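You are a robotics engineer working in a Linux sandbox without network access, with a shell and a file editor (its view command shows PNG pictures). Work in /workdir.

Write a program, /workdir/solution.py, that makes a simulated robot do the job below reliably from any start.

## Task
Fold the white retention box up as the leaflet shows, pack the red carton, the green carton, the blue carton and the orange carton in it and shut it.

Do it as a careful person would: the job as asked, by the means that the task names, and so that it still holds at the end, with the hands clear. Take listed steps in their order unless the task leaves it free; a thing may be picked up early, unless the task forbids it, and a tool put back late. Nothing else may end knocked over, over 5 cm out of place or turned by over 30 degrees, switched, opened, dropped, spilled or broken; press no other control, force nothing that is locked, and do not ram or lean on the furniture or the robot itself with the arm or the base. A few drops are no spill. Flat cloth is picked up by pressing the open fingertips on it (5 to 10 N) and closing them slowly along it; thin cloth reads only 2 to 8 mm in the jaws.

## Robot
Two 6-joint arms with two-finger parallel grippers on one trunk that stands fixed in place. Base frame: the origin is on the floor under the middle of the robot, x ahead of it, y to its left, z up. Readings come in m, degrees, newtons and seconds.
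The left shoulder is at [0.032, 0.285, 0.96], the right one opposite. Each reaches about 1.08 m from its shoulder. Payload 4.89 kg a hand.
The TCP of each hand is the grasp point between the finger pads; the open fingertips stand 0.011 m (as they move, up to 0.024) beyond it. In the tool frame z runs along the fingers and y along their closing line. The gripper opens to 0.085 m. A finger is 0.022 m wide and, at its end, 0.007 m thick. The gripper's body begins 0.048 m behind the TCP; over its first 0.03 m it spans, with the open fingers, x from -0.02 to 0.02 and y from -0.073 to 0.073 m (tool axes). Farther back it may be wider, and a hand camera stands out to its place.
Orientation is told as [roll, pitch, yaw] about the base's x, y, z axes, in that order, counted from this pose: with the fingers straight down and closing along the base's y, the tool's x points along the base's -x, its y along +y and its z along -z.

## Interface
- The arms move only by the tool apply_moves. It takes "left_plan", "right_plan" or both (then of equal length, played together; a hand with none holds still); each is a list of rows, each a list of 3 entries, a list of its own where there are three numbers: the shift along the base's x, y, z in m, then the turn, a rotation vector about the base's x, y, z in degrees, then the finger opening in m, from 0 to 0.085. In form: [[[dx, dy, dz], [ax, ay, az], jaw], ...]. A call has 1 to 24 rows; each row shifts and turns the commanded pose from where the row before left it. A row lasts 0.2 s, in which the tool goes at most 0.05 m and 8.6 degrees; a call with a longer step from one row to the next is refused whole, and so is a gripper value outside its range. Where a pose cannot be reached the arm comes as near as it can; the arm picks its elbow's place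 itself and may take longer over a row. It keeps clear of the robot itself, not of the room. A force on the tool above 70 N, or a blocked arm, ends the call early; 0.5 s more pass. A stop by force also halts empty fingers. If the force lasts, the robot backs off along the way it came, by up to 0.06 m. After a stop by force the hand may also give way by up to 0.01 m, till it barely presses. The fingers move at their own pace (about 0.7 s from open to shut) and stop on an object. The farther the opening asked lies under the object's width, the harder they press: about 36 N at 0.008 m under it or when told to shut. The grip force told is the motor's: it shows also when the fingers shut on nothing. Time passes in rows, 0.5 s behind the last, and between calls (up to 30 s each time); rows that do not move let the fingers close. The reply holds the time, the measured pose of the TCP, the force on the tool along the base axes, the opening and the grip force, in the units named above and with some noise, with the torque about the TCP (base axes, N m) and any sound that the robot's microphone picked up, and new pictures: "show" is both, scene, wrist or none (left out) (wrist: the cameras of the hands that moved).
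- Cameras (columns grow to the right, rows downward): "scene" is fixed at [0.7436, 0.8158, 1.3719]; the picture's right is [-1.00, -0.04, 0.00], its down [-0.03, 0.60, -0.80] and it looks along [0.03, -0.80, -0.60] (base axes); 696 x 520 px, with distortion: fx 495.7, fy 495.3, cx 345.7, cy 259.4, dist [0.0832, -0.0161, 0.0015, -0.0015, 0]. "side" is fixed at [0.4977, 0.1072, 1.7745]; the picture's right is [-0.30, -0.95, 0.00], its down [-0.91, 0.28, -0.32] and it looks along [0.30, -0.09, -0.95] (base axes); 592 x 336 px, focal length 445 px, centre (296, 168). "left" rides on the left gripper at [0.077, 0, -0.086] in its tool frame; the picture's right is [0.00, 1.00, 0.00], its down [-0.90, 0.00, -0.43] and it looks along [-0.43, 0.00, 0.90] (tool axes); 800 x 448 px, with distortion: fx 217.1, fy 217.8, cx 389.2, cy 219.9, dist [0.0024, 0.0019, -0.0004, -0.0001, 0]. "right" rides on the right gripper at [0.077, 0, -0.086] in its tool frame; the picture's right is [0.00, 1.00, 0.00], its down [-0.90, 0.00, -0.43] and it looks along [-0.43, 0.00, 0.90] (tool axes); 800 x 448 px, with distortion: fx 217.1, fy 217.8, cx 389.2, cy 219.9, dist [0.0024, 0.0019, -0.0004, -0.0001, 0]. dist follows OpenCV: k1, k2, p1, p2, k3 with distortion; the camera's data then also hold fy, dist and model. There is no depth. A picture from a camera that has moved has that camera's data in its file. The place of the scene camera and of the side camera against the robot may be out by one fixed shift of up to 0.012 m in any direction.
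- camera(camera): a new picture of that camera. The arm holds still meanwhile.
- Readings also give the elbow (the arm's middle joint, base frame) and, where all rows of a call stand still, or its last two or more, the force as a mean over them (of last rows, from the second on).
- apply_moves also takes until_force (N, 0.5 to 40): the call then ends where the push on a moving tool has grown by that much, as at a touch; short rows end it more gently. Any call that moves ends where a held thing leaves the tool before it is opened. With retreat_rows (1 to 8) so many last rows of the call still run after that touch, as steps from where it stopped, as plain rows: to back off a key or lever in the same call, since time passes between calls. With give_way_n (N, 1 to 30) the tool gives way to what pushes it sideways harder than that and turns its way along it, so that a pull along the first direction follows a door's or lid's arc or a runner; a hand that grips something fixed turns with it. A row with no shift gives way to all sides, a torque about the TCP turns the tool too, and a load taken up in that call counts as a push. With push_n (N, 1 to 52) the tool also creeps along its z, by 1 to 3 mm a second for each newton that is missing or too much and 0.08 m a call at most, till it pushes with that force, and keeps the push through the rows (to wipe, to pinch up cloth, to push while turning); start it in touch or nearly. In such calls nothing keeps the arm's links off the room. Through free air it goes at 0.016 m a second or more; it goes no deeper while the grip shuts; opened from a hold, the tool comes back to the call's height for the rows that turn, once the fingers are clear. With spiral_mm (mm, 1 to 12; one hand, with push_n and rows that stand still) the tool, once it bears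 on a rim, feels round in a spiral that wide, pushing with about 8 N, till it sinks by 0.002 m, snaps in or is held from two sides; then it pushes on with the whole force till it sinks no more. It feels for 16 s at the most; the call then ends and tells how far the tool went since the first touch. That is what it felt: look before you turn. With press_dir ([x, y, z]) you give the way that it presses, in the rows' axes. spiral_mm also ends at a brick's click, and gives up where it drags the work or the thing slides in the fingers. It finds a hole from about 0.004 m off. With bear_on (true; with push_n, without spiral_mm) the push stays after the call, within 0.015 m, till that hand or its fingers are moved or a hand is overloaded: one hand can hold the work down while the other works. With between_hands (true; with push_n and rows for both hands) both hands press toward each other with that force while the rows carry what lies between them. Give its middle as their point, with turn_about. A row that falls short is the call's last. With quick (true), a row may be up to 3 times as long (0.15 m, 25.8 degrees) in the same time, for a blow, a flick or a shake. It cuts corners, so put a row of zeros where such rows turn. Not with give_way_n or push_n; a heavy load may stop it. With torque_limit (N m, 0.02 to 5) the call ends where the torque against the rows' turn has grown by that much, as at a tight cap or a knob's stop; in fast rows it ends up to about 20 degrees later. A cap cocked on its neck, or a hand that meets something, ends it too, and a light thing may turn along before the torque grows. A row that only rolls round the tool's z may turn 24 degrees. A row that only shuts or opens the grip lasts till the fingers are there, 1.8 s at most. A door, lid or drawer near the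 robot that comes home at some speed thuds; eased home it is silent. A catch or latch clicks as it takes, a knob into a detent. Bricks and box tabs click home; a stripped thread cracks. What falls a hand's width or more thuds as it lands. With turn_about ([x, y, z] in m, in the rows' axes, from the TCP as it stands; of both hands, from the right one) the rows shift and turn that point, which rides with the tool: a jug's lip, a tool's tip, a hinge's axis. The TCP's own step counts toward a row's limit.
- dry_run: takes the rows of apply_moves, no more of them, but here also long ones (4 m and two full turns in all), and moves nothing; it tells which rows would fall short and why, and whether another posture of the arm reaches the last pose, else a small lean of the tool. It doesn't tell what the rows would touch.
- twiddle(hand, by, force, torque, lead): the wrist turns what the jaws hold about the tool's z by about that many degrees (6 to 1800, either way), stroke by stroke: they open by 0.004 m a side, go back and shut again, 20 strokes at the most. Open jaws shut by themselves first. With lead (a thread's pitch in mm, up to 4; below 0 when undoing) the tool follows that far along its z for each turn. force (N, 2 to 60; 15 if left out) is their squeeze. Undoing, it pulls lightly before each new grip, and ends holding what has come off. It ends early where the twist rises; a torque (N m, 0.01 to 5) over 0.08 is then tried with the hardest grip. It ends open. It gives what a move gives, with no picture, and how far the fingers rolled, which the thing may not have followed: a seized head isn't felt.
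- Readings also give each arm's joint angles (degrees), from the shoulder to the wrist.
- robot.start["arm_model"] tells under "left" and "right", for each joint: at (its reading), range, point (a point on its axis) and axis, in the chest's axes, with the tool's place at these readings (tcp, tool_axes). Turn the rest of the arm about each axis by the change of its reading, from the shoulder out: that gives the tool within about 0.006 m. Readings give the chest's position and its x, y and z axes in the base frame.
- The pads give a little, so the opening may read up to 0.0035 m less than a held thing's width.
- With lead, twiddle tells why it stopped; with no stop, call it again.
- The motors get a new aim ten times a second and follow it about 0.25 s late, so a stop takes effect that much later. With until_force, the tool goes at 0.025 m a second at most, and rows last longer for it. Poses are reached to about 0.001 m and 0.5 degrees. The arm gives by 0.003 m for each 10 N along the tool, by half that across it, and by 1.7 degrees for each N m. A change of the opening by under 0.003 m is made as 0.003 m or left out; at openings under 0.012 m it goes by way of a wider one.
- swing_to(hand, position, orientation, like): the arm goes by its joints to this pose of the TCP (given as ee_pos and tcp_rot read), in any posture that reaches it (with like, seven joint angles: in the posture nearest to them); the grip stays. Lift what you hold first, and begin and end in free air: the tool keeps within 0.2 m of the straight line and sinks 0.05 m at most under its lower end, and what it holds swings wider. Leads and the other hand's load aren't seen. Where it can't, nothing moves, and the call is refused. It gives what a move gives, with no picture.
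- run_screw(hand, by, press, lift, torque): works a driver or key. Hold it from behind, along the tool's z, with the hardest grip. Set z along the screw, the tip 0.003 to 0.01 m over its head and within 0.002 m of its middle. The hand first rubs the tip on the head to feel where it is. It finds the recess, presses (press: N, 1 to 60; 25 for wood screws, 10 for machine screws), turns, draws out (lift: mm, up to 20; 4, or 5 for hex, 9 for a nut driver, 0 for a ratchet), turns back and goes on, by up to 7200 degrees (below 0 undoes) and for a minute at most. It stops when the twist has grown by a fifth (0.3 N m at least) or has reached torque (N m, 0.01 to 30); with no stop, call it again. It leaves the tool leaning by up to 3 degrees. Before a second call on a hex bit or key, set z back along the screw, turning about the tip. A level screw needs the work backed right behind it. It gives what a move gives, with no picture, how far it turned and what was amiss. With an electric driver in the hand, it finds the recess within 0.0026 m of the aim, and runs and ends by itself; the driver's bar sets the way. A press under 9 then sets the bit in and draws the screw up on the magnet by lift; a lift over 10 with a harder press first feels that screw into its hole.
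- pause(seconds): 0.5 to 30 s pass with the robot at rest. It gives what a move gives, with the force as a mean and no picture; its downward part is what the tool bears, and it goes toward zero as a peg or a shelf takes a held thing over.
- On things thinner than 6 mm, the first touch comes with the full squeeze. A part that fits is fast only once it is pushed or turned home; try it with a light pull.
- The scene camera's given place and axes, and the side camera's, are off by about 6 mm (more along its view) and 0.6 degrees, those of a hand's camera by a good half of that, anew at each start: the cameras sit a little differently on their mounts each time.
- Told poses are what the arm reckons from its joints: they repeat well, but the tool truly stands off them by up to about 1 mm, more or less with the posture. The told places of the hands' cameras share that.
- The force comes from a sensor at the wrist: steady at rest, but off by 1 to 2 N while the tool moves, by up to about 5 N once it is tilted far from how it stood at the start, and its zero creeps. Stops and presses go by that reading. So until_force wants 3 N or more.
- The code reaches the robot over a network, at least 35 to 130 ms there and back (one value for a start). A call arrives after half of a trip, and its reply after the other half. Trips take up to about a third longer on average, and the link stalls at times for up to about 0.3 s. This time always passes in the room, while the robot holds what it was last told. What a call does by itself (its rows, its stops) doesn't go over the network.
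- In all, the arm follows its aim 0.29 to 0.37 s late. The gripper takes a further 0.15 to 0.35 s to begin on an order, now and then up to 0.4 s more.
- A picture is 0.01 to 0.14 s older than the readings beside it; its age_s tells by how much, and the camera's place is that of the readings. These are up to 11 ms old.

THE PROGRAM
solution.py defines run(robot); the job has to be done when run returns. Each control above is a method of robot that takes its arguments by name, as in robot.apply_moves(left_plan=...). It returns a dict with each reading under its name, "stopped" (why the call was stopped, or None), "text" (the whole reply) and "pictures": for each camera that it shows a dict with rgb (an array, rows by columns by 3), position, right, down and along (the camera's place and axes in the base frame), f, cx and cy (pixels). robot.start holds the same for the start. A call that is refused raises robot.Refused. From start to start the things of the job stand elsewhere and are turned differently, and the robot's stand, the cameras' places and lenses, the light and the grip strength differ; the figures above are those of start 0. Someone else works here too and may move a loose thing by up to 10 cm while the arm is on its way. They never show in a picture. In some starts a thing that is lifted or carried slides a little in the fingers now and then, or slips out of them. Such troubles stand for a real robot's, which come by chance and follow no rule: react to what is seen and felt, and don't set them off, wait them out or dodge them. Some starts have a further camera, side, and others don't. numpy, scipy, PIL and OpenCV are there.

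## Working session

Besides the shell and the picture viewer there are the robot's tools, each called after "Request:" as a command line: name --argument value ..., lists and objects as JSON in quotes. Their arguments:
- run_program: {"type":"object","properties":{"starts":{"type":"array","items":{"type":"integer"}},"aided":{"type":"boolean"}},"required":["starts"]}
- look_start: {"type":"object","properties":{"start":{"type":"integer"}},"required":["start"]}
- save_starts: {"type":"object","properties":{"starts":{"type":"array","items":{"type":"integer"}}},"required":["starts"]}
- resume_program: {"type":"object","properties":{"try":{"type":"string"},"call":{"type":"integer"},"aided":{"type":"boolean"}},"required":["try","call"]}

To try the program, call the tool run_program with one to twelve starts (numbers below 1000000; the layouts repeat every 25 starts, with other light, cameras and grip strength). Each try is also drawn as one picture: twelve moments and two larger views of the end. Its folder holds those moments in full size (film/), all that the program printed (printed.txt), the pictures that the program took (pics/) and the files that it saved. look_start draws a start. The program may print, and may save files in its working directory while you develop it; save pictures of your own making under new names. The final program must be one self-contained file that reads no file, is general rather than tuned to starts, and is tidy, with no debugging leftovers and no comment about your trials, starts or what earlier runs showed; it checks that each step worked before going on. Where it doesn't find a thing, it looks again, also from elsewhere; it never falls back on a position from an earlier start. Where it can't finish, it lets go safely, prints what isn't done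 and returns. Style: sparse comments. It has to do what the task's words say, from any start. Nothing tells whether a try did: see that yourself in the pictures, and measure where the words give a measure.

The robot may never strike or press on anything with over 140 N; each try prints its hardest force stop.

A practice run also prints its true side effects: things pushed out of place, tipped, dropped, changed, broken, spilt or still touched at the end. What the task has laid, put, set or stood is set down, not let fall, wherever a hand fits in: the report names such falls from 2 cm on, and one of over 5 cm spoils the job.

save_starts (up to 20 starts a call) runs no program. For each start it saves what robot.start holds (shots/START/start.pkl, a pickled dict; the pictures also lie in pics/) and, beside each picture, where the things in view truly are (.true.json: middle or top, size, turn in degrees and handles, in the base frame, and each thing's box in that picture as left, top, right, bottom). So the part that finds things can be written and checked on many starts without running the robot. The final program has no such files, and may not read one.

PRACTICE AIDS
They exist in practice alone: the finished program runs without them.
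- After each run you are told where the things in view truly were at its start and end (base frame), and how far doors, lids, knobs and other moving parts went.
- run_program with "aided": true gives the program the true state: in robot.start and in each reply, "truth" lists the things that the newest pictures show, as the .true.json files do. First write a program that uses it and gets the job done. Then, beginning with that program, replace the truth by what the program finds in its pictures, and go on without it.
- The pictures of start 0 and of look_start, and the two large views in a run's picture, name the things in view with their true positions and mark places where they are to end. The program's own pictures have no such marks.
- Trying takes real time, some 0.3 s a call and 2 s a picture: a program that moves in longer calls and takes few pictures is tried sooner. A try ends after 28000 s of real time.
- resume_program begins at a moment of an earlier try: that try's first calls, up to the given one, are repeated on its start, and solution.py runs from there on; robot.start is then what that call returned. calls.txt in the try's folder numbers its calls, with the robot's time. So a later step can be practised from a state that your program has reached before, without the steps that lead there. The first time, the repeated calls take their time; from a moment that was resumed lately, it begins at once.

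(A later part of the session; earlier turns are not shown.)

View /workdir/tmp/m316.png

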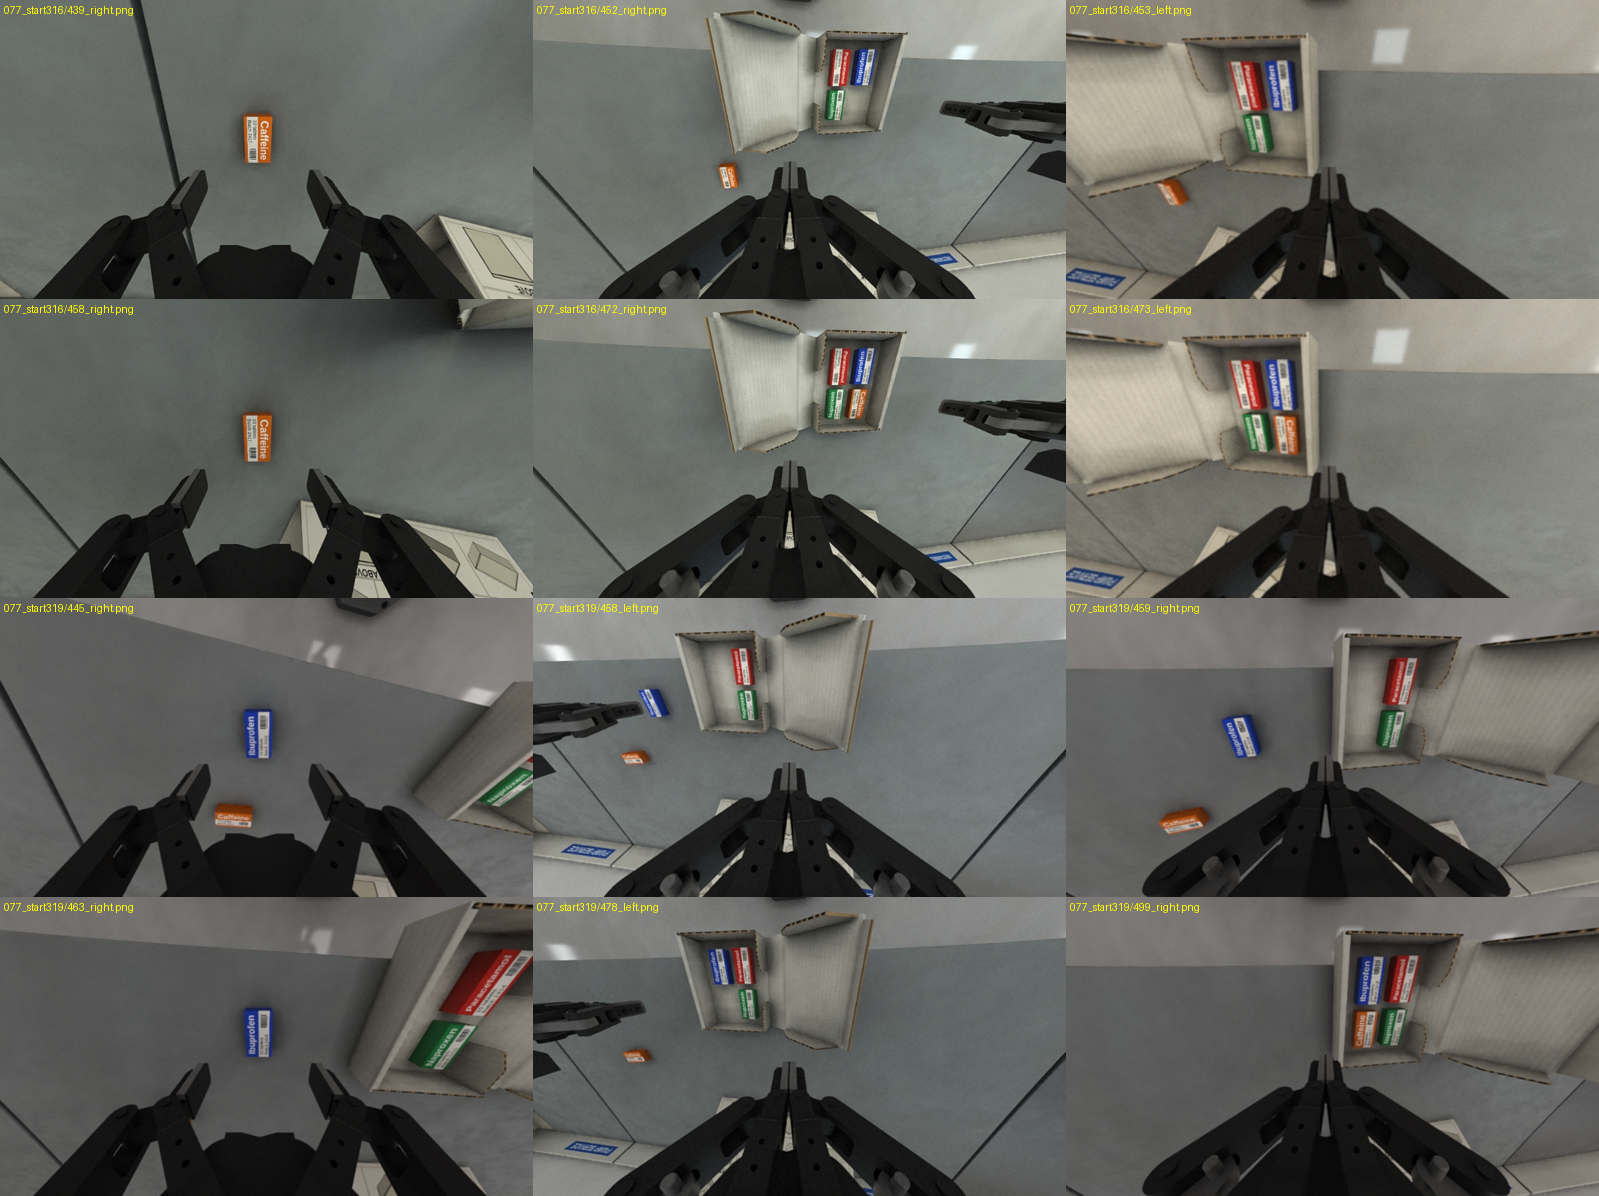

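```bash
cd /workdir; sed -n 1,520p solution.py
```

```text
"""Folds a retention box from its flat blank, packs four cartons in it and shuts it.

Lengths are in mm and angles in degrees. The scene is mirrored, if need be, so that the lid lies to the left: L is
the hand on the lid's side, F the hand on the front wall's side. In the box's frame x runs from the near side wall to
the far one and y from the front wall to the lid. Card springs back, so each crease is bent well past its angle.
"""
from collections import namedtuple
from contextlib import suppress
from functools import partial
from itertools import product

import cv2
import numpy as np
from scipy.optimize import least_squares
from scipy.spatial.transform import Rotation

TABLE = 740.0
L, F = 'left', 'right'
OUT = {L: 1, F: -1}
SIDE = {-1: 'near', 1: 'far'}
END = {-1: 'front', 1: 'back'}
# Filled in this order, no carton is carried over another.
SLOTS = [(-38, 28), (38, 28), (-38, -26), (38, -26)]
UP = np.array([0.0, 0.0, 1.0])
FINGERS_DOWN = np.diag([-1.0, 1.0, -1.0])

Pose = namedtuple('Pose', 'p R jaw')


class Halt(Exception):
    """The job cannot go on."""


class Blocked(Halt):
    """A step went wrong and may be tried again."""


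# Geometry

def sin(a):
    return np.sin(np.radians(a))


def cos(a):
    return np.cos(np.radians(a))


def vec(*v):
    return np.array(v, float)


def norm(v):
    return np.linalg.norm(v, axis=-1)


def heading(v):
    return np.degrees(np.arctan2(v[1], v[0]))


def turn(*v):
    return Rotation.from_rotvec(np.radians(v)).as_matrix()


def between(a, b):
    """The shift and the rotation vector that lead from one pose to another."""
    return b.p - a.p, np.degrees(Rotation.from_matrix(b.R @ a.R.T).as_rotvec())


def graded(n, *keys):
    """n rows of figures that pass through the keys, evenly spaced in the first figure."""
    keys = np.array(keys, float)
    first = np.linspace(keys[0, 0], keys[-1, 0], n)
    return np.stack([np.interp(first, keys[:, 0], column) for column in keys.T], 1)


def chain(pose, n, *keys):
    """n poses from each key to the next."""
    return [pose(*k) for a, b in zip(keys, keys[1:]) for k in np.linspace(a, b, n + 1)[1:]]


def tool(camera=180, lean_x=0, lean_y=0):
    """Fingers down, the camera on the side of that heading, the wrist leaning toward x and y."""
    return turn(-lean_y, lean_x, 0) @ turn(0, 0, camera - 180) @ FINGERS_DOWN


def finger_length(jaw):
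    """How far the fingertips stand beyond the TCP."""
    return 11 + 57.2 * (np.sqrt(1 - ((jaw / 2 - 5) / 57.2) ** 2) - 0.755)


def tip_at(p, R, jaw=0, corner=(0, 0)):
    return Pose(p - R @ [*corner, finger_length(jaw)], R, jaw)


def posture(hand, pose):
    """How far the arm stretches for a pose, and the roll of its last joint."""
    flip = np.diag([1.0, OUT[hand], 1.0])
    R = flip @ pose.R @ flip
    wrist = flip @ pose.p - 242 * R[:, 2] - [60, 420, 960]
    plane = turn(0, 0, -heading(wrist) - np.degrees(np.arcsin(min(1, 134 / norm(wrist[:2])))))
    wrist, R = plane @ wrist, plane @ R @ FINGERS_DOWN
    pitch = heading(R[[2, 0], 2])
    return np.hypot(wrist[0] - 100 * cos(pitch), wrist[2] + 100 * sin(pitch)), heading(R[1, [1, 0]])


def reachable(hand, *poses):
    return all(stretch < 800 and abs(roll) < 160 for stretch, roll in (posture(hand, p) for p in poses))


# Seeing

def rectangle(x0, x1, y0, y1):
    return [(x0, y0), (x1, y0), (x1, y1), (x0, y1)]


def symmetric(*half):
    return [*half] + [(-x, y) for x, y in half[::-1]]


Panel = namedtuple('Panel', 'parent crease outward outline')
Edges = namedtuple('Edges', 'index face points normals signed band')


def die_cut():
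    inner = symmetric((88.3, -136.4), (85.5, -186.6), (67, -186.6), (65, -189.8), (36, -189.8), (34, -186.6))
    ear = np.array([(94.5, 73.2), (142.5, 73.2), (142.5, 112.5), (132.5, 132.4), (94.5, 132.4)])
    wing = np.array([(87, 136), (95.8, 138), (104.7, 143.7), (113.3, 153), (121.5, 165.3), (129.4, 181),
                     (131.7, 190), (131.7, 248.5), (87, 266)])
    panels = {
        'base': Panel(None, None, None, rectangle(-91.4, 91.4, -76.5, 76.5)),
        'front': Panel('base', (0, -76.5), (0, -1), rectangle(-92, 92, -129.6, -76.5)),
        'top': Panel('front', (0, -129.6), (0, -1), rectangle(-88.5, 88.5, -136.4, -129.6)),
        'inner': Panel('top', (0, -136.4), (0, -1), inner),
        'back': Panel('base', (0, 76.5), (0, 1), rectangle(-91.4, 91.4, 76.5, 129.7)),
        'lid': Panel('back', (0, 129.7), (0, 1), rectangle(-87, 87, 129.7, 272.7)),
        'flap': Panel('lid', (0, 272.7), (0, 1), symmetric((82.5, 272.7), (70.7, 317.5))),
    }
    for sx, side in SIDE.items():
        panels[side] = Panel('base', (sx * 91.4, 0), (sx, 0), rectangle(sx * 91.4, sx * 144.4, -73.2, 73.2))
        panels[f'{side} wing'] = Panel('lid', (sx * 87, 0), (sx, 0), wing * [sx, 1])
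        for sy, end in END.items():
            panels[f'{side} {end} ear'] = Panel(side, (0, sy * 73.2), (0, sy), ear * [sx, sy])
    return panels


class Blank:
    """The jointed card. Its state is x, y, yaw and then the angle of each crease."""

    def __init__(self):
        self.panels = die_cut()
        self.names = list(self.panels)
        self.slot = {name: 3 + i for i, name in enumerate(self.names[1:])}
        self.map = np.full((1300, 1300), 255, np.uint8)
        samples = []
        for k, panel in enumerate(self.panels.values()):
            outline = np.array(panel.outline, float)
            if cv2.contourArea(outline.astype('f4'), True) < 0:
                outline = outline[::-1]
            cv2.fillPoly(self.map, [np.round(2 * outline + 650).astype('i4')], k)
            for a, side in zip(outline, np.roll(outline, -1, 0) - outline):
                n = int(norm(side) / 4)
                samples += [(k, *a + side * (i + 0.5) / n, 0, *side / norm(side), 0) for i in range(n)]
        samples = np.array(samples)
        self.owner, self.point, self.tangent = samples[:, 0].astype(int), samples[:, 1:4], samples[:, 4:]
        self.neighbour = self.label(self.point + 1.2 * np.cross(self.tangent, UP))

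    def label(self, q):
        i = np.clip(2 * q[..., :2] + 650.5, 0, 1299).astype(int)
        return self.map[i[..., 1], i[..., 0]]

    def branch(self, names):
        """Which outline samples move with these creases."""
        names = list(names)
        for name, panel in self.panels.items():
            if panel.parent in names:
                names.append(name)
        return np.isin(self.owner, [self.names.index(name) for name in names])

    def frames(self, state):
        hinged = list(self.panels.values())[1:]
        axes = np.array([(p.outward[1], -p.outward[0], 0) for p in hinged])
        R, t = [turn(0, 0, state[2])], [vec(state[0], state[1], TABLE + 1.5)]
        for panel, bend in zip(hinged, Rotation.from_rotvec(axes * np.radians(state[3:, None])).as_matrix()):
            k = self.names.index(panel.parent)
            R.append(R[k] @ bend)
            t.append(t[k] + (R[k] - R[-1]) @ vec(*panel.crease, 0))
        return np.array(R), np.array(t)

    def points(self, frames, index, face):
        R, t = (a[self.owner[index]] for a in frames)
        return np.einsum('nij,nj->ni', R, self.point[index] + np.outer(face, 1.5 * UP)) + t

    def raised(self, state):
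        """The outline samples that stand off the table."""
        points = self.points(self.frames(state), slice(None), 0)
        return points[points[:, 2] > TABLE + 10]

    def edges(self, state, view, which=True):
        """The borders that a view shows. Where signed, the picture darkens along the normal."""
        R, t = frames = self.frames(state)
        eye = np.einsum('kij,ki->kj', R, view.position - t)
        faces, cut = np.sign(eye[:, 2]), self.neighbour == 255
        index = np.flatnonzero(which & (cut | (faces[self.owner] != faces[self.neighbour * ~cut])))
        axes, face, cut = R[self.owner[index]], faces[self.owner[index]], cut[index]
        shown, reverse = self.points(frames, index, face), self.points(frames, index, -face)
        u = view.project(shown)
        along = view.project(shown + np.einsum('nij,nj->ni', axes, self.tangent[index])) - u
        normals = along[:, ::-1] * [-1, 1] * (view.handed * face / (norm(along) + 1e-9))[:, None]
        # A cut edge shows as a tan band with a border on either side.
        band = ((view.project(reverse) - u) * normals).sum(1) * cut
        signed = (band > 0.5) | cut & (axes[:, 2, 2] > 0.97)
        keep = norm(along) > 0.25 * view.K[0, 0] / norm(shown - view.position)
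        pairs = (index, index), (face, -face), (shown, reverse), (normals, -normals), (signed, signed), (band, band)
        edges = Edges(*(np.concatenate([a[keep], b[keep & (band > 1.5)]]) for a, b in pairs))
        local = np.einsum('kij,kni->knj', R, edges.points - t[:, None])
        share = local[..., 2] / (local[..., 2] - eye[:, None, 2] + 1e-9)
        crossed = self.label(local + share[..., None] * (eye[:, None] - local)) == np.arange(len(R))[:, None]
        hidden = (crossed & (share < 1) & (share * norm(edges.points - view.position) > 2)).any(0)
        keep = ~hidden & view.sample(view.clear, view.project(edges.points))
        return Edges(*(a[keep] for a in edges))


BLANK = Blank()


def square(size):
    return np.ones((size, size), 'u1')


class View:
    """A picture, freed of distortion, with its camera in the working frame."""

    def __init__(self, name, picture, mirror, mount):
        self.name, self.handed, self.slopes = name, np.linalg.det(mirror), {}
        self.K = np.array([[picture['f'], 0, picture['cx']], [0, picture.get('fy', picture['f']), picture['cy']], UP])
        self.rgb = cv2.undistort(np.asarray(picture['rgb'], 'f4'), self.K, vec(*picture.get('dist', np.zeros(5))))
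        self.told_position = mirror @ picture['position'] * 1000
        self.told_axes = np.array([picture['right'], picture['down'], picture['along']]) @ mirror
        self.correct(mount)
        grey = self.rgb[..., :2].mean(2)
        self.white = np.percentile(grey, 90)
        self.grey = grey / self.white
        dark = (cv2.blur(self.rgb.max(2), (3, 3)) < 0.3 * self.white).astype('u1')
        robot = cv2.morphologyEx(cv2.morphologyEx(dark, cv2.MORPH_OPEN, square(9)), cv2.MORPH_CLOSE, square(25))
        self.clear = cv2.dilate(np.pad(robot[3:-3, 3:-3], 3, constant_values=1), square(11)) == 0
        self.tint = np.median((self.rgb + 1)[self.clear] / (grey + 1)[self.clear, None], axis=0)
        warmth = cv2.GaussianBlur(self.rgb / self.tint @ [1, 0, -1] / self.white, (0, 0), 1.2)
        self.tan = cv2.morphologyEx(warmth, cv2.MORPH_TOPHAT, square(11))
        self.tan -= 2 * np.median(self.tan)

    def correct(self, mount):
        self.position = self.told_position + mount[:3] @ self.told_axes
        self.axes = turn(*mount[3:]) @ self.told_axes

    def project(self, points):
        q = (points - self.position) @ (self.K @ self.axes).T
        return q[..., :2] / np.maximum(q[..., 2:], 1e-3)

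    def ground(self, u, z):
        ray = np.linalg.solve(self.K @ self.axes, [*u, 1])
        return self.position + ray * (z - self.position[2]) / min(ray[2], -1e-6)

    @staticmethod
    def sample(image, u):
        rows, columns = image.shape[:2]
        return image[np.clip(u[..., 1] + 0.5, 0, rows - 1).astype(int),
                     np.clip(u[..., 0] + 0.5, 0, columns - 1).astype(int)]

    def slope(self, blur):
        """How steeply the picture darkens, in units of the faintest edge that counts."""
        if blur not in self.slopes:
            smooth = cv2.GaussianBlur(self.grey, (0, 0), blur)
            self.slopes[blur] = np.dstack(np.gradient(smooth)[::-1]) * float(-np.hypot(blur, 1) / 0.03)
        return self.slopes[blur]

    def bands(self, edges, u):
        """How fully each cut edge shows its colour."""
        middle = u + edges.normals * edges.band[:, None] / 2
        return np.clip(self.sample(self.tan, middle) / (0.02 * edges.band.clip(1, 5)), 0, 1)

    def agreement(self, edges, blur, shift=0):
        u = self.project(edges.points + shift)
        slope = self.sample(self.slope(blur), u)
        across = (slope * edges.normals).sum(-1)
        across = np.where(edges.signed, across, abs(across))
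        score = np.clip(across / 1.5, 0, 1) * (across / (norm(slope) + 1e-6)) ** 4 - 0.3
        score = np.where(edges.band > 1.2, 1.5 * self.bands(edges, u) + score / 2 - 0.3, score)
        return (score * self.sample(self.clear, u)).sum(-1)

    def match(self, edges, reach):
        """Whether each border is found within reach along its normal, and where."""
        if not len(edges.index):
            return np.zeros(0, bool), np.zeros((0, 2))
        u, normals, offsets = self.project(edges.points), edges.normals, np.arange(-reach - 0.5, reach + 0.6, 0.5)
        line = (u[:, None] + offsets[:, None] * normals[:, None]).astype('f4')
        slope = cv2.remap(self.slope(0.8), line[..., 0], line[..., 1], cv2.INTER_CUBIC)
        across = (slope * normals[:, None]).sum(2)
        across = np.where(edges.signed[:, None], across, abs(across))
        inner = across[:, 1:-1]
        peak = (inner > 1) & (inner >= across[:, 2:]) & (inner > across[:, :-2])
        peak &= ((across > 0.8 * norm(slope)) & self.sample(self.clear, line))[:, 1:-1]
        rows, best = np.arange(len(u)), np.where(peak, inner.clip(0, 3) - 2 * abs(offsets[1:-1]) / reach, -9).argmax(1)
        a, b, c = (across[rows, best + k] for k in range(3))
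        offset = offsets[best + 1] + 0.25 * (a - c) / np.minimum(a - 2 * b + c, -1e-6)
        return peak[rows, best], u + normals * offset[:, None]


def support(state, views, which=True):
    """The share of the expected borders that the pictures bear out."""
    found = []
    for view in views:
        edges = BLANK.edges(state, view, which)
        tan = (edges.band > 1.2) & (view.bands(edges, view.project(edges.points)) > 0.7)
        found += [*view.match(edges, 1.5)[0] | tan]
    return sum(found) / (len(found) + 20)


def refine(state, views, creases=0.0, which=True, reaches=(8, 6, 4, 3, 2), mounts=None):
    """Fits the state, and the mounts if given, to the pictures; creases is how far each angle may be off."""
    n, mounts = len(state), mounts or {}

    def misses(z, matches):
        for view in views:
            if view.name in mounts:
                view.correct(z[n:].reshape(-1, 6)[list(mounts).index(view.name)])
        frames = BLANK.frames(z[:n])
        return np.concatenate([((view.project(BLANK.points(frames, e.index, e.face)) - u) * e.normals).sum(1)[found]
                               for view, e, found, u in matches])

    z = prior = np.concatenate([state, *mounts.values()])
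    spread = np.r_[10, 10, 3, np.zeros(n - 3) + creases, np.tile([3, 3, 3, 0.4, 0.4, 0.4], len(mounts))]
    free, belief = np.eye(len(z))[spread > 0], np.diag(spread[spread > 0] ** -2.0)
    for reach in reaches:
        expected = [BLANK.edges(z[:n], view, which) for view in views]
        matches = [(view, e, *view.match(e, reach)) for view, e in zip(views, expected)]
        miss = misses(z, matches)
        J = np.transpose([misses(z + 0.01 * step, matches) - miss for step in free]) / 0.01
        change = np.zeros(len(free))
        for _ in range(6):
            weighted = J.T * 0.5 / (1 + ((miss + J @ change) / (0.25 * reach)) ** 2)
            change = -np.linalg.solve(weighted @ J + belief, weighted @ miss + belief @ free @ (z - prior))
        z = z + change @ free
        misses(z, matches)
    mounts.update(zip(list(mounts), z[n:].reshape(-1, 6)))
    return z[:n]


def locate(state, views, span, yaws, step, which=True):
    """Searches a grid of places around the state for the card as it is folded."""
    grid = np.array(list(product(*[np.arange(-r, r + 1, step) for r in span], [0.0])))
    places = []
    for yaw in yaws:
        trial, score = state.copy(), 0
        trial[2] += yaw
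        for view in views:
            edges = BLANK.edges(trial, view, which)
            k = max(1, len(edges.index) // 90)
            score += k * view.agreement(Edges(*(a[::k] for a in edges)), 0.35 * step, grid[:, None])
        trial[:2] += grid[score.argmax(), :2]
        places.append((score.max(), trial))
    places.sort(key=lambda place: -place[0])
    return max((refine(trial, views, which=which) for _, trial in places[:5]), key=lambda s: support(s, views, which))


def evidence(state, views, names):
    return sum(view.agreement(BLANK.edges(state, view, BLANK.branch(names)), 1.2) for view in views)


def scan(state, views, names, expected, cost=0):
    """Tries the angles of one crease, or of two at once; they change only on good evidence."""
    slots = [BLANK.slot[name] for name in names]
    span, step = (180, 1.5) if len(names) == 1 else (24, 2)
    least = -50 if names[0].endswith(('ear', 'wing')) else -4
    ranges = [np.arange(max(a - span, least), min(a + span, 92 if name in END.values() else 115), step)
              for name, a in zip(names, state[slots])]
    trials = []
    for angles in product(*ranges):
        trials.append(state.copy())
        trials[-1][slots] = angles

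    def merit(trial):
        return evidence(trial, views, names) - np.sqrt(abs(trial - expected)[slots]).sum()

    best = max(trials, key=merit)
    return best if merit(best) > max(merit(state), 0) + cost else state


def fit_creases(state, views, bent):
    fit, singles = state, [[name] for name in BLANK.slot if name in bent]
    pairs = [pair for pair in (['front', 'top'], ['back', 'lid']) if bent >= set(pair)]
    for names in singles + pairs + singles:
        fit = scan(fit, views, names, state)
    enclosed = [f'{side} front ear' for side in SIDE.values() if fit[BLANK.slot['inner']] > 70]
    for name in [name for name in BLANK.slot if name not in {*bent, *enclosed, 'top', 'inner'}]:
        if support(fit, views, BLANK.owner == BLANK.names.index(name)) < 0.4:
            fit = scan(fit, views, [name], state, cost=15)
    return refine(fit, views, [4 if name in bent else 0.5 for name in BLANK.slot], reaches=(4, 3, 2))


def track(state, views, bent):
    """The card's new state, or None; bent names the creases whose angles are in doubt."""
    def guesses(steady):
        yield refine(state, views, which=steady)
        yield state
        yield locate(state, views, (16, 16), range(-6, 7, 2), 4, steady)
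        yield locate(state, views, (120, 120), range(-32, 33, 4), 8, steady)

    best, most = None, 0.45
    for guess in guesses(~BLANK.branch(bent)):
        fit = fit_creases(guess, views, bent)
        if support(fit, views) > most:
            best, most = fit, support(fit, views)
        if most > 0.72:
            break
    return best


def table_edge(view):
    """Where the table's front edge lies in x, or None."""
    x, y = np.meshgrid(np.arange(480, 720.0), view.position[1] + np.arange(-300, 301, 6), indexing='ij')
    u = view.project(np.dstack([x, y, np.full_like(x, TABLE)]))
    strip = np.where(view.sample(view.clear, u)[..., None], view.sample(view.rgb, u), np.nan)
    steps = norm(np.ma.median(np.ma.masked_invalid(strip[6:] - strip[:-6]), axis=1).filled(0))
    steps *= np.isfinite(strip[6:] + strip[:-6])[..., 0].mean(1) > 0.5
    weights = np.maximum(steps - steps.max() / 2, 0) * (abs(np.arange(len(steps)) - steps.argmax()) < 8)
    return np.average(x[3:-3, 0], weights=weights) if steps.max() > 8 else None


HUES = {'red': (358, 11), 'green': (143, 30), 'blue': (230, 18), 'orange': (20.5, 6)}
STANCES = [(vec(66, 36, 21), 0), (vec(66, 21, 36), 0.7), (vec(36, 21, 66), 0.7)]
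CORNERS = np.array(list(product((-0.5, 0.5), repeat=3)))
FAN = np.array([cos(np.arange(0, 360, 15)), sin(np.arange(0, 360, 15))])


class Carton(namedtuple('Carton', 'p yaw size misfit')):
    @property
    def on_end(self):
        return int(self.size[2] > 50)

    def corners(self):
        return self.p + CORNERS * self.size @ turn(0, 0, -self.yaw)

    def distance(self, points):
        return (abs((points - self.p) @ turn(0, 0, self.yaw)) - self.size / 2)[:, :2].max(1).min()


def patches(view, colour):
    """The pixels of each patch of a carton's colour."""
    hue, saturation, value = cv2.split(cv2.cvtColor(view.rgb / view.tint, cv2.COLOR_RGB2HSV))
    middle, width = HUES[colour]
    off = abs((hue - middle + 180) % 360 - 180)
    strong = cv2.medianBlur(((off < width) & (saturation > 0.5) & (value > 0.2 * view.white)).astype('u1'), 3)
    faint = cv2.medianBlur(((off < 1.45 * width) & (saturation > 0.25) & (value > 0.15 * view.white)).astype('u1'), 3)
    across_label = cv2.morphologyEx(strong, cv2.MORPH_CLOSE, square(27))
    _, labels = cv2.connectedComponents(cv2.dilate(faint, square(5)) | across_label)
    return [np.argwhere(faint & (labels == k))[:, ::-1] for k in np.flatnonzero(np.bincount(labels[strong > 0]) > 25)]


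def fit_carton(view, pixels, floor, size, doubt):
    """The block standing at that height whose outline best wraps the pixels."""
    reach = (pixels @ FAN).max(0)
    x, y, z = middle = view.ground(pixels.mean(0), floor + size[2] / 2)
    scale = abs((middle - view.position) @ view.axes[2]) / view.K[0, 0]

    def gaps(q):
        return (view.project(Carton(vec(q[0], q[1], z), q[2], size, 0).corners()) @ FAN).max(0) - reach

    fit = least_squares(gaps, min(([x, y, a] for a in range(0, 180, 12)), key=lambda q: np.var(gaps(q))), max_nfev=12)
    return Carton(vec(*fit.x[:2], z), fit.x[2], size, scale * (np.sqrt(np.mean(fit.fun ** 2)) + doubt))


def find_carton(b, views, colour):
    fits = []
    for view in views:
        for pixels in patches(view, colour):
            p = view.ground(pixels.mean(0), TABLE + 12)
            if b.edge - 20 < p[0] < b.edge + 650 and abs(p[1]) < 640:
                floor = TABLE + 3 * (abs(b.local(p)[:2]) < [90, 75]).all()
                fits += [fit_carton(view, pixels, floor, *stance) for stance in STANCES]
    return min((fit for fit in fits if fit.misfit < 8), key=lambda fit: fit.misfit, default=None)


# The robot

class Bot:
    """Both arms and what is known of the scene, in the working frame."""

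    def __init__(self, robot):
        self.robot, self.reading, self.heard = robot, robot.start, ''
        self.mounts = {name: np.zeros(6) for name in (L, F)}
        self.state, self.bent, self.cartons, self.edge = np.zeros(3 + len(BLANK.slot)), set(), {}, None
        self.free_slots = list(SLOTS)
        self.face(1)

    def face(self, side):
        self.side, self.mirror = side, np.diag([1.0, side, 1.0])
        self.real = {L: L, F: F} if side > 0 else {L: F, F: L}
        self.jaw = {h: np.clip(self.width(h), 0, 85) for h in (L, F)}

    def note(self, reply):
        self.reading = {**self.reading, **reply}
        self.heard += str(reply.get('heard', ''))
        return reply

    def width(self, hand):
        return self.reading[self.real[hand] + '_width'] * 1000

    def pose(self, hand):
        name = self.real[hand]
        R = Rotation.from_euler('xyz', self.reading[name + '_tcp_rot'], degrees=True).as_matrix() @ FINGERS_DOWN
        return Pose(self.mirror @ self.reading[name + '_ee_pos'] * 1000, self.mirror @ R @ self.mirror, self.jaw[hand])

    @property
    def origin(self):
        return vec(*self.state[:2], TABLE)

    @property
    def axes(self):
        return turn(0, 0, self.state[2])
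```

```bash
cd /workdir; sed -n 520,860p solution.py
```

```text
    def angle(self, name):
        return self.state[BLANK.slot[name]]

    def local(self, p):
        return (p - self.origin) @ self.axes

    def tip(self, hand):
        p, R, _ = self.pose(hand)
        return self.local(p + R[:, 2] * finger_length(self.width(hand)))

    def at(self, p, R, jaw=0, corner=(0, 0)):
        """The pose that puts the fingertips, or a corner of them, at a point of the box's frame."""
        return tip_at(self.origin + self.axes @ p, self.axes @ R, jaw, corner)

    def touching(self, p, normal, R):
        return self.at(p + normal * (abs(normal @ R[:, :2]) @ [11, 7]), R)

    def shifted(self, pose, shift):
        return pose._replace(p=pose.p + self.axes @ shift)

    def by(self, hand, shift=(0, 0, 0), jaw=None):
        pose = self.shifted(self.pose(hand), shift)
        return pose if jaw is None else pose._replace(jaw=jaw)

    def risen(self, hand, height):
        return self.by(hand, UP * max(0, height - self.tip(hand)[2]))

    def via(self, hand, goal):
        """The way to a pose, with a pose between where the last joint has to go the long way round."""
        here = self.pose(hand)
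        roll = posture(hand, goal)[1] - posture(hand, here)[1]
        halfway = Pose((here.p + goal.p) / 2, here.R @ turn(0, 0, -OUT[hand] * roll / 2), goal.jaw)
        return [halfway, goal] if abs(roll) > 130 else [goal]

    def stages(self, paths, step, twist):
        """The paths in short, simultaneous stages."""
        here, stages = {h: self.pose(h) for h in paths}, []
        for i in range(max(map(len, paths.values()))):
            goal = {h: path[min(i, len(path) - 1)] for h, path in paths.items()}
            moves = {h: between(here[h], goal[h]) for h in paths}
            n = max(1, *(np.ceil(max(norm(d) / step, norm(w) / twist) - 1e-6) for d, w in moves.values()))
            for t in np.arange(1, n + 1) / n:
                stages.append({h: Pose(here[h].p + d * t, turn(*w * t) @ here[h].R, goal[h].jaw)
                               for h, (d, w) in moves.items()})
            here = goal
        return stages

    def plans(self, stages):
        """The rows of one call, and how many of the stages they cover."""
        here, rows, done = {h: self.pose(h) for h in stages[0]}, [], 0
        while done < len(stages) and len(rows) < 24:
            moves = {h: between(here[h], goal) for h, goal in stages[done].items()}
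            n = max(1, *(max(norm(d) / 49, norm(w) / 8.55) for d, w in moves.values()))
            rows.append({})
            for h, (d, w) in moves.items():
                self.jaw[h] = stages[done][h].jaw
                here[h] = Pose(here[h].p + d / n, turn(*w / n) @ here[h].R, self.jaw[h])
                rows[-1][h] = [(self.mirror @ d / n / 1000).round(7).tolist(),
                               (self.side * self.mirror @ w / n).round(4).tolist(), float(self.jaw[h]) / 1000]
            done += n == 1
        return {self.real[h] + '_plan': [row[h] for row in rows] for h in here}, done

    def go(self, paths, step=45, twist=8.4, still=0, holding=False, **options):
        """Moves each hand through its poses; False if a touch that was asked for ends the move."""
        stages = self.stages(paths, step, twist)
        stages += stages[-1:] * still
        while stages:
            plans, done = self.plans(stages)
            reply = self.note(self.robot.apply_moves(**plans, **options))
            stopped = reply['stopped'] or ''
            short = max(norm(self.pose(h).p - goal.p) for h, goal in stages[done - 1].items())
            if holding and any(self.width(h) < self.jaw[h] + 4 for h in paths):
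                raise Blocked('a carton slipped out of the fingers')
            if 'left the tool' in stopped:
                done = int(stopped.split('row')[1].split()[0]) - 1
            elif 'as much' in stopped:
                return False
            elif stopped or short > 30 and any('reach' in key for key in reply):
                raise Blocked(stopped or 'a pose is out of reach')
            stages = stages[done:]
        return True

    def move(self, hand, *poses, **options):
        return self.go({hand: poses}, **options)

    def feel(self, hand, *poses, force=10, step=5):
        """Goes slowly where nothing should be in the way."""
        if not self.move(hand, *poses, step=step, until_force=force):
            raise Blocked('something is in the way of the fingers')

    def press(self, hand, force, still=3, **options):
        self.move(hand, self.by(hand), still=still, push_n=force, press_dir=[0, 0, -1], **options)

    def dwell(self, seconds):
        self.note(self.robot.pause(seconds=seconds))

    def rest(self, *hands, lean=0, y=330):
        self.go({h: [self.risen(h, 130)] for h in hands})
        self.go({h: self.via(h, Pose(vec(720, OUT[h] * y, TABLE + 270), tool(180, -lean), 0)) for h in hands}, still=2)

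    def shoot(self, *cameras):
        names = [self.real.get(camera, camera) for camera in cameras]
        return {name: self.note(self.robot.camera(camera=name))['pictures'][name] for name in names}

    def views(self, pictures):
        return [View(name, picture, self.mirror, self.mounts[name]) for name, picture in pictures.items()]

    def assume(self, angles):
        for name, angle in angles.items():
            self.state[BLANK.slot[name]] = angle
        self.bent -= set(angles)

    def expect(self, angles):
        """Notes where creases should now rest; the next look measures them."""
        self.assume(angles)
        self.bent |= set(angles)

    def look(self, *hands):
        """Finds the box again in the pictures of these hands."""
        views = self.views(self.shoot(*hands))
        state = track(self.state, views, self.bent)
        if state is None:
            raise Blocked('the box is not in sight')
        self.state, self.bent = state, set()
        return views


# Looking round

def calibrate(b, far_views):
    """Fits the hand cameras' mounts to several views of the flat blank; whether they then all agree."""
    views, mounts = [], dict(b.mounts)
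    for camera, lean, x, y, z in ((180, 8, 40, 135, 150), (90, 25, 0, 130, 110), (130, 0, 40, 140, 150)):
        b.go({h: [tip_at(vec(660 + x, out * y, TABLE + z), tool(out * camera, 0, out * lean))]
              for h, out in OUT.items()}, still=2)
        views += b.views(b.shoot(L, F))
    state = locate(b.state, views, (16, 16), range(-4, 5, 2), 4)
    state = refine(state, views + far_views, 0.5, reaches=(8, 6, 4, 3, 2, 2, 1.5), mounts=mounts)
    if support(state, views) < 0.65:
        return False
    b.state, b.mounts = state, mounts
    b.edge = np.mean([table_edge(view) or b.edge for view in far_views])
    return True


def survey(b):
    """Finds the table's edge and the flat blank, and mirrors the scene if the lid lies to the right."""
    for y in (330, 220, 440, 330):
        b.rest(L, F, y=y)
        pictures = b.shoot(L, F)
        views = b.views(pictures)
        edges = [table_edge(view) for view in views]
        if None in edges or np.ptp(edges) > 20:
            continue
        b.edge = np.mean(edges)
        b.state[:3] = b.edge + 200, 0, 0
        b.state = locate(b.state, views, (150, 300), range(0, 360, 4), 10)
        if cos(b.state[2]) < 0:
            b.face(-b.side)
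            b.state[1:3] = -b.state[1], 180 - b.state[2]
        b.state[2] = (b.state[2] + 180) % 360 - 180
        if calibrate(b, b.views(pictures)):
            return
    raise Halt('the blank was not found')


def viewpoint(b, hand):
    spot = vec(25, -110, 135) if hand == F else vec(55, 160, 235) if b.angle('back') > 8 else vec(25, 160, 135)
    poses = [b.at(spot, tool(180, -lean, 8 * OUT[hand])) for lean in range(0, 41, 8)]
    return next((pose for pose in poses if reachable(hand, pose)), poses[-1])


def inspect(b, *hands):
    """Looks at the box from above."""
    goals = {h: viewpoint(b, h) for h in hands}
    b.go({h: [b.risen(h, b.local(goal.p)[2] - 30)] for h, goal in goals.items()})
    b.go({h: b.via(h, goal) for h, goal in goals.items()}, still=2)
    return b.look(*hands)


def overview(b):
    try:
        return inspect(b, L, F)
    except Blocked:
        b.rest(L, F, y=250)
        b.look(L, F)
        return inspect(b, L, F)


# Placing the box with its near side over the table's edge, where a finger gets under it

def work_place(b):
    return vec(max(b.edge + 53, 618), -20, 0)


def slide(b, hands, slack=0):
    """Takes the hands along as if they were fixed to the box on its way to the work place."""
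    grips = {h: (b.local(b.pose(h).p), b.axes.T @ b.pose(h).R) for h in hands}
    paths = {h: [] for h in hands}
    for place in np.linspace(b.state[:3], work_place(b) - [slack, 0, 0], 7)[1:]:
        b.state[:3] = place
        for h, (p, R) in grips.items():
            paths[h].append(Pose(b.origin + b.axes @ p, b.axes @ R, b.jaw[h]))
    b.go(paths, step=14, twist=3, still=1)


def notches(b):
    """For each hand, the fingertips' pose in one of two opposite notches of the flat blank."""
    def notch(hand, sx, lean, out, z):
        p, way = ((100.3, -140.7), (11, -11)) if hand == F else ((120.5, 140.7), (19, 8))
        x, y = p + out * vec(*way)
        return b.at(vec(sx * x - 11, y, z), tool(180, -lean * (sx > 0)), corner=(11, 0))

    for lean in range(0, 37, 6):
        pairs = [{h: partial(notch, h, sx * OUT[h], lean) for h in (F, L)} for sx in SIDE]
        pairs = [pair for pair in pairs if all(reachable(h, pose(1, 0), pose(1, 130)) for h, pose in pair.items())]
        if pairs:
            return min(pairs, key=lambda pair: max(pose(1, 0).p[0] for pose in pair.values()))
    raise Halt('the blank is out of reach')


def slide_flat(b, tries):
    b.go({h: b.via(h, pose(1, 130)) for h, pose in notches(b).items()}, still=2)
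    b.look(L, F)
    pair = notches(b)
    b.go({h: [pose(1, 60), pose(1, 6)] for h, pose in pair.items()})
    depth = {}
    for h, pose in pair.items():
        b.move(h, pose(1, -3.5), step=1.2, until_force=4)
        depth[h] = b.pose(h).p[2] - pose(1, 0).p[2]
        if depth[h] > 1.5 + tries / 2:
            raise Blocked('a finger came down on the blank')
    b.go({h: [pose(0, depth[h])] for h, pose in pair.items()}, step=8)
    slide(b, pair, slack=4)
    b.go({h: [pose(0.4, 0), pose(0.6, 60)] for h, pose in pair.items()})


def slide_by_wall(b, sx):
    def pose(z, jaw):
        return b.at(vec(sx * 91.4, -15, z), tool(-90), jaw)

    opening = 30 + 106 * abs(cos(b.angle(SIDE[sx])))
    b.expect({SIDE[sx]: b.angle(SIDE[sx])})
    b.move(F, *b.via(F, pose(110, opening)), pose(62, opening), still=2)
    b.feel(F, pose(30, opening))
    b.move(F, pose(30, 2), still=2)
    slide(b, [F])
    b.move(F, b.by(F, jaw=30), still=2)
    b.move(F, pose(100, 30))


def withdraw(b):
    """Frees both hands after a move that went wrong."""
    b.go({h: [b.by(h, jaw=b.width(h) + 18 if 2 < b.width(h) < 60 else None)] for h in (L, F)}, still=2)
    for hand in (L, F):
        with suppress(Blocked):
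            b.move(hand, b.by(hand, -60 * b.axes.T @ b.pose(hand).R[:, 2]), step=15)


def attempt(b, act, *arguments):
    """Does one step, frees the hands if it goes wrong, and looks at the outcome."""
    try:
        act(b, *arguments)
    except Blocked:
        withdraw(b)
    return overview(b)


def place(b, margin):
    for tries in range(8):
        if (abs(b.state[:3] - work_place(b)) < [margin, 2.5 * margin, margin / 2]).all():
            return
        upright = [sx for sx, side in SIDE.items() if b.angle(side) > 62]
        if upright:
            attempt(b, slide_by_wall, upright[-1])
        else:
            attempt(b, slide_flat, tries)
    raise Halt("the box did not come to the table's edge")


# Folding

def fold(b, act, least, margin):
    """Repeats a step on the creases that rest under their least angle."""
    for tries in range(3):
        short = [name for name in least if b.angle(name) < least[name]]
        if not short:
            return
        place(b, margin)
        attempt(b, act, short, tries)
    for name in least:
        if b.angle(name) < least[name] - 5:
            raise Halt(f'the {name} panel does not stay folded')


def hold(b, hand, x, y, R, force=35, jaw=0):
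    """Pins the card to the table; the other hand then looks where it has settled."""
    b.move(hand, *b.via(hand, b.at(vec(x, y, 100), R, jaw)), b.at(vec(x, y, 68), R, jaw))
    b.feel(hand, b.at(vec(x, y, 14), R, jaw))
    b.press(hand, force, bear_on=True)
    b.look(F if hand == L else L)


def unhold(b, hand):
    b.move(hand, b.by(hand, 20 * UP), b.by(hand, vec(0, 30 * OUT[hand], 90)))


def crack_far_side(b, _, tries):
    """Pins the far side and tilts the rest of the blank, so that this side stands off the table afterwards."""
    R, top = tool(180, -40, -8), 42 + 4 * tries

    def pose(a, out=0):
        return b.at(vec(91.4 - 235.8 * cos(a) - out, -25, 235.8 * sin(a)) + 20 * R[:, 2], R, corner=(-11, 0))

    hold(b, L, 112, 10, tool(90, 0, 10), force=25)
    b.expect({'far': 15})
    b.move(F, b.at(vec(-120, -130, 110), tool(180, 0, -10)), b.shifted(pose(0, 27), 70 * UP), pose(-1, 27), pose(-1))
    b.move(F, *map(pose, np.linspace(0, top, 8)), still=2)
    b.dwell(1.5)
    b.move(F, *map(pose, np.linspace(top, 16, 4)[1:]))
    b.move(L, b.by(L, 40 * UP))
    b.move(F, pose(8), pose(-1), pose(-1, 35), b.shifted(pose(0, 35), 80 * UP))


def beside(b, sx, r, z, lean, y=-25):
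    """The fingertips r outside a side's crease."""
    return b.at(vec(sx * (91.4 + r), y, z), tool(180, sx * lean, -8), corner=(sx * 11, 0))


def raise_side(b, sx, top):
    def against(a, lean, depth):
        slope = max(a, 90 - lean)
        return beside(b, sx, 53 * cos(a) + 1.5 * sin(a) - depth * cos(slope),
                      1.5 + 53 * sin(a) - 1.5 * cos(a) - depth * sin(slope), lean)

    side = SIDE[sx]
    if b.angle(side) > 60:
        first = [(b.angle(side) - 12, 12, 12)]
    else:
        first = [(-8, 40, 14), (60, 25, 12)] if sx < 0 else [(20, 8, 15), (55, 8, 12)]
```

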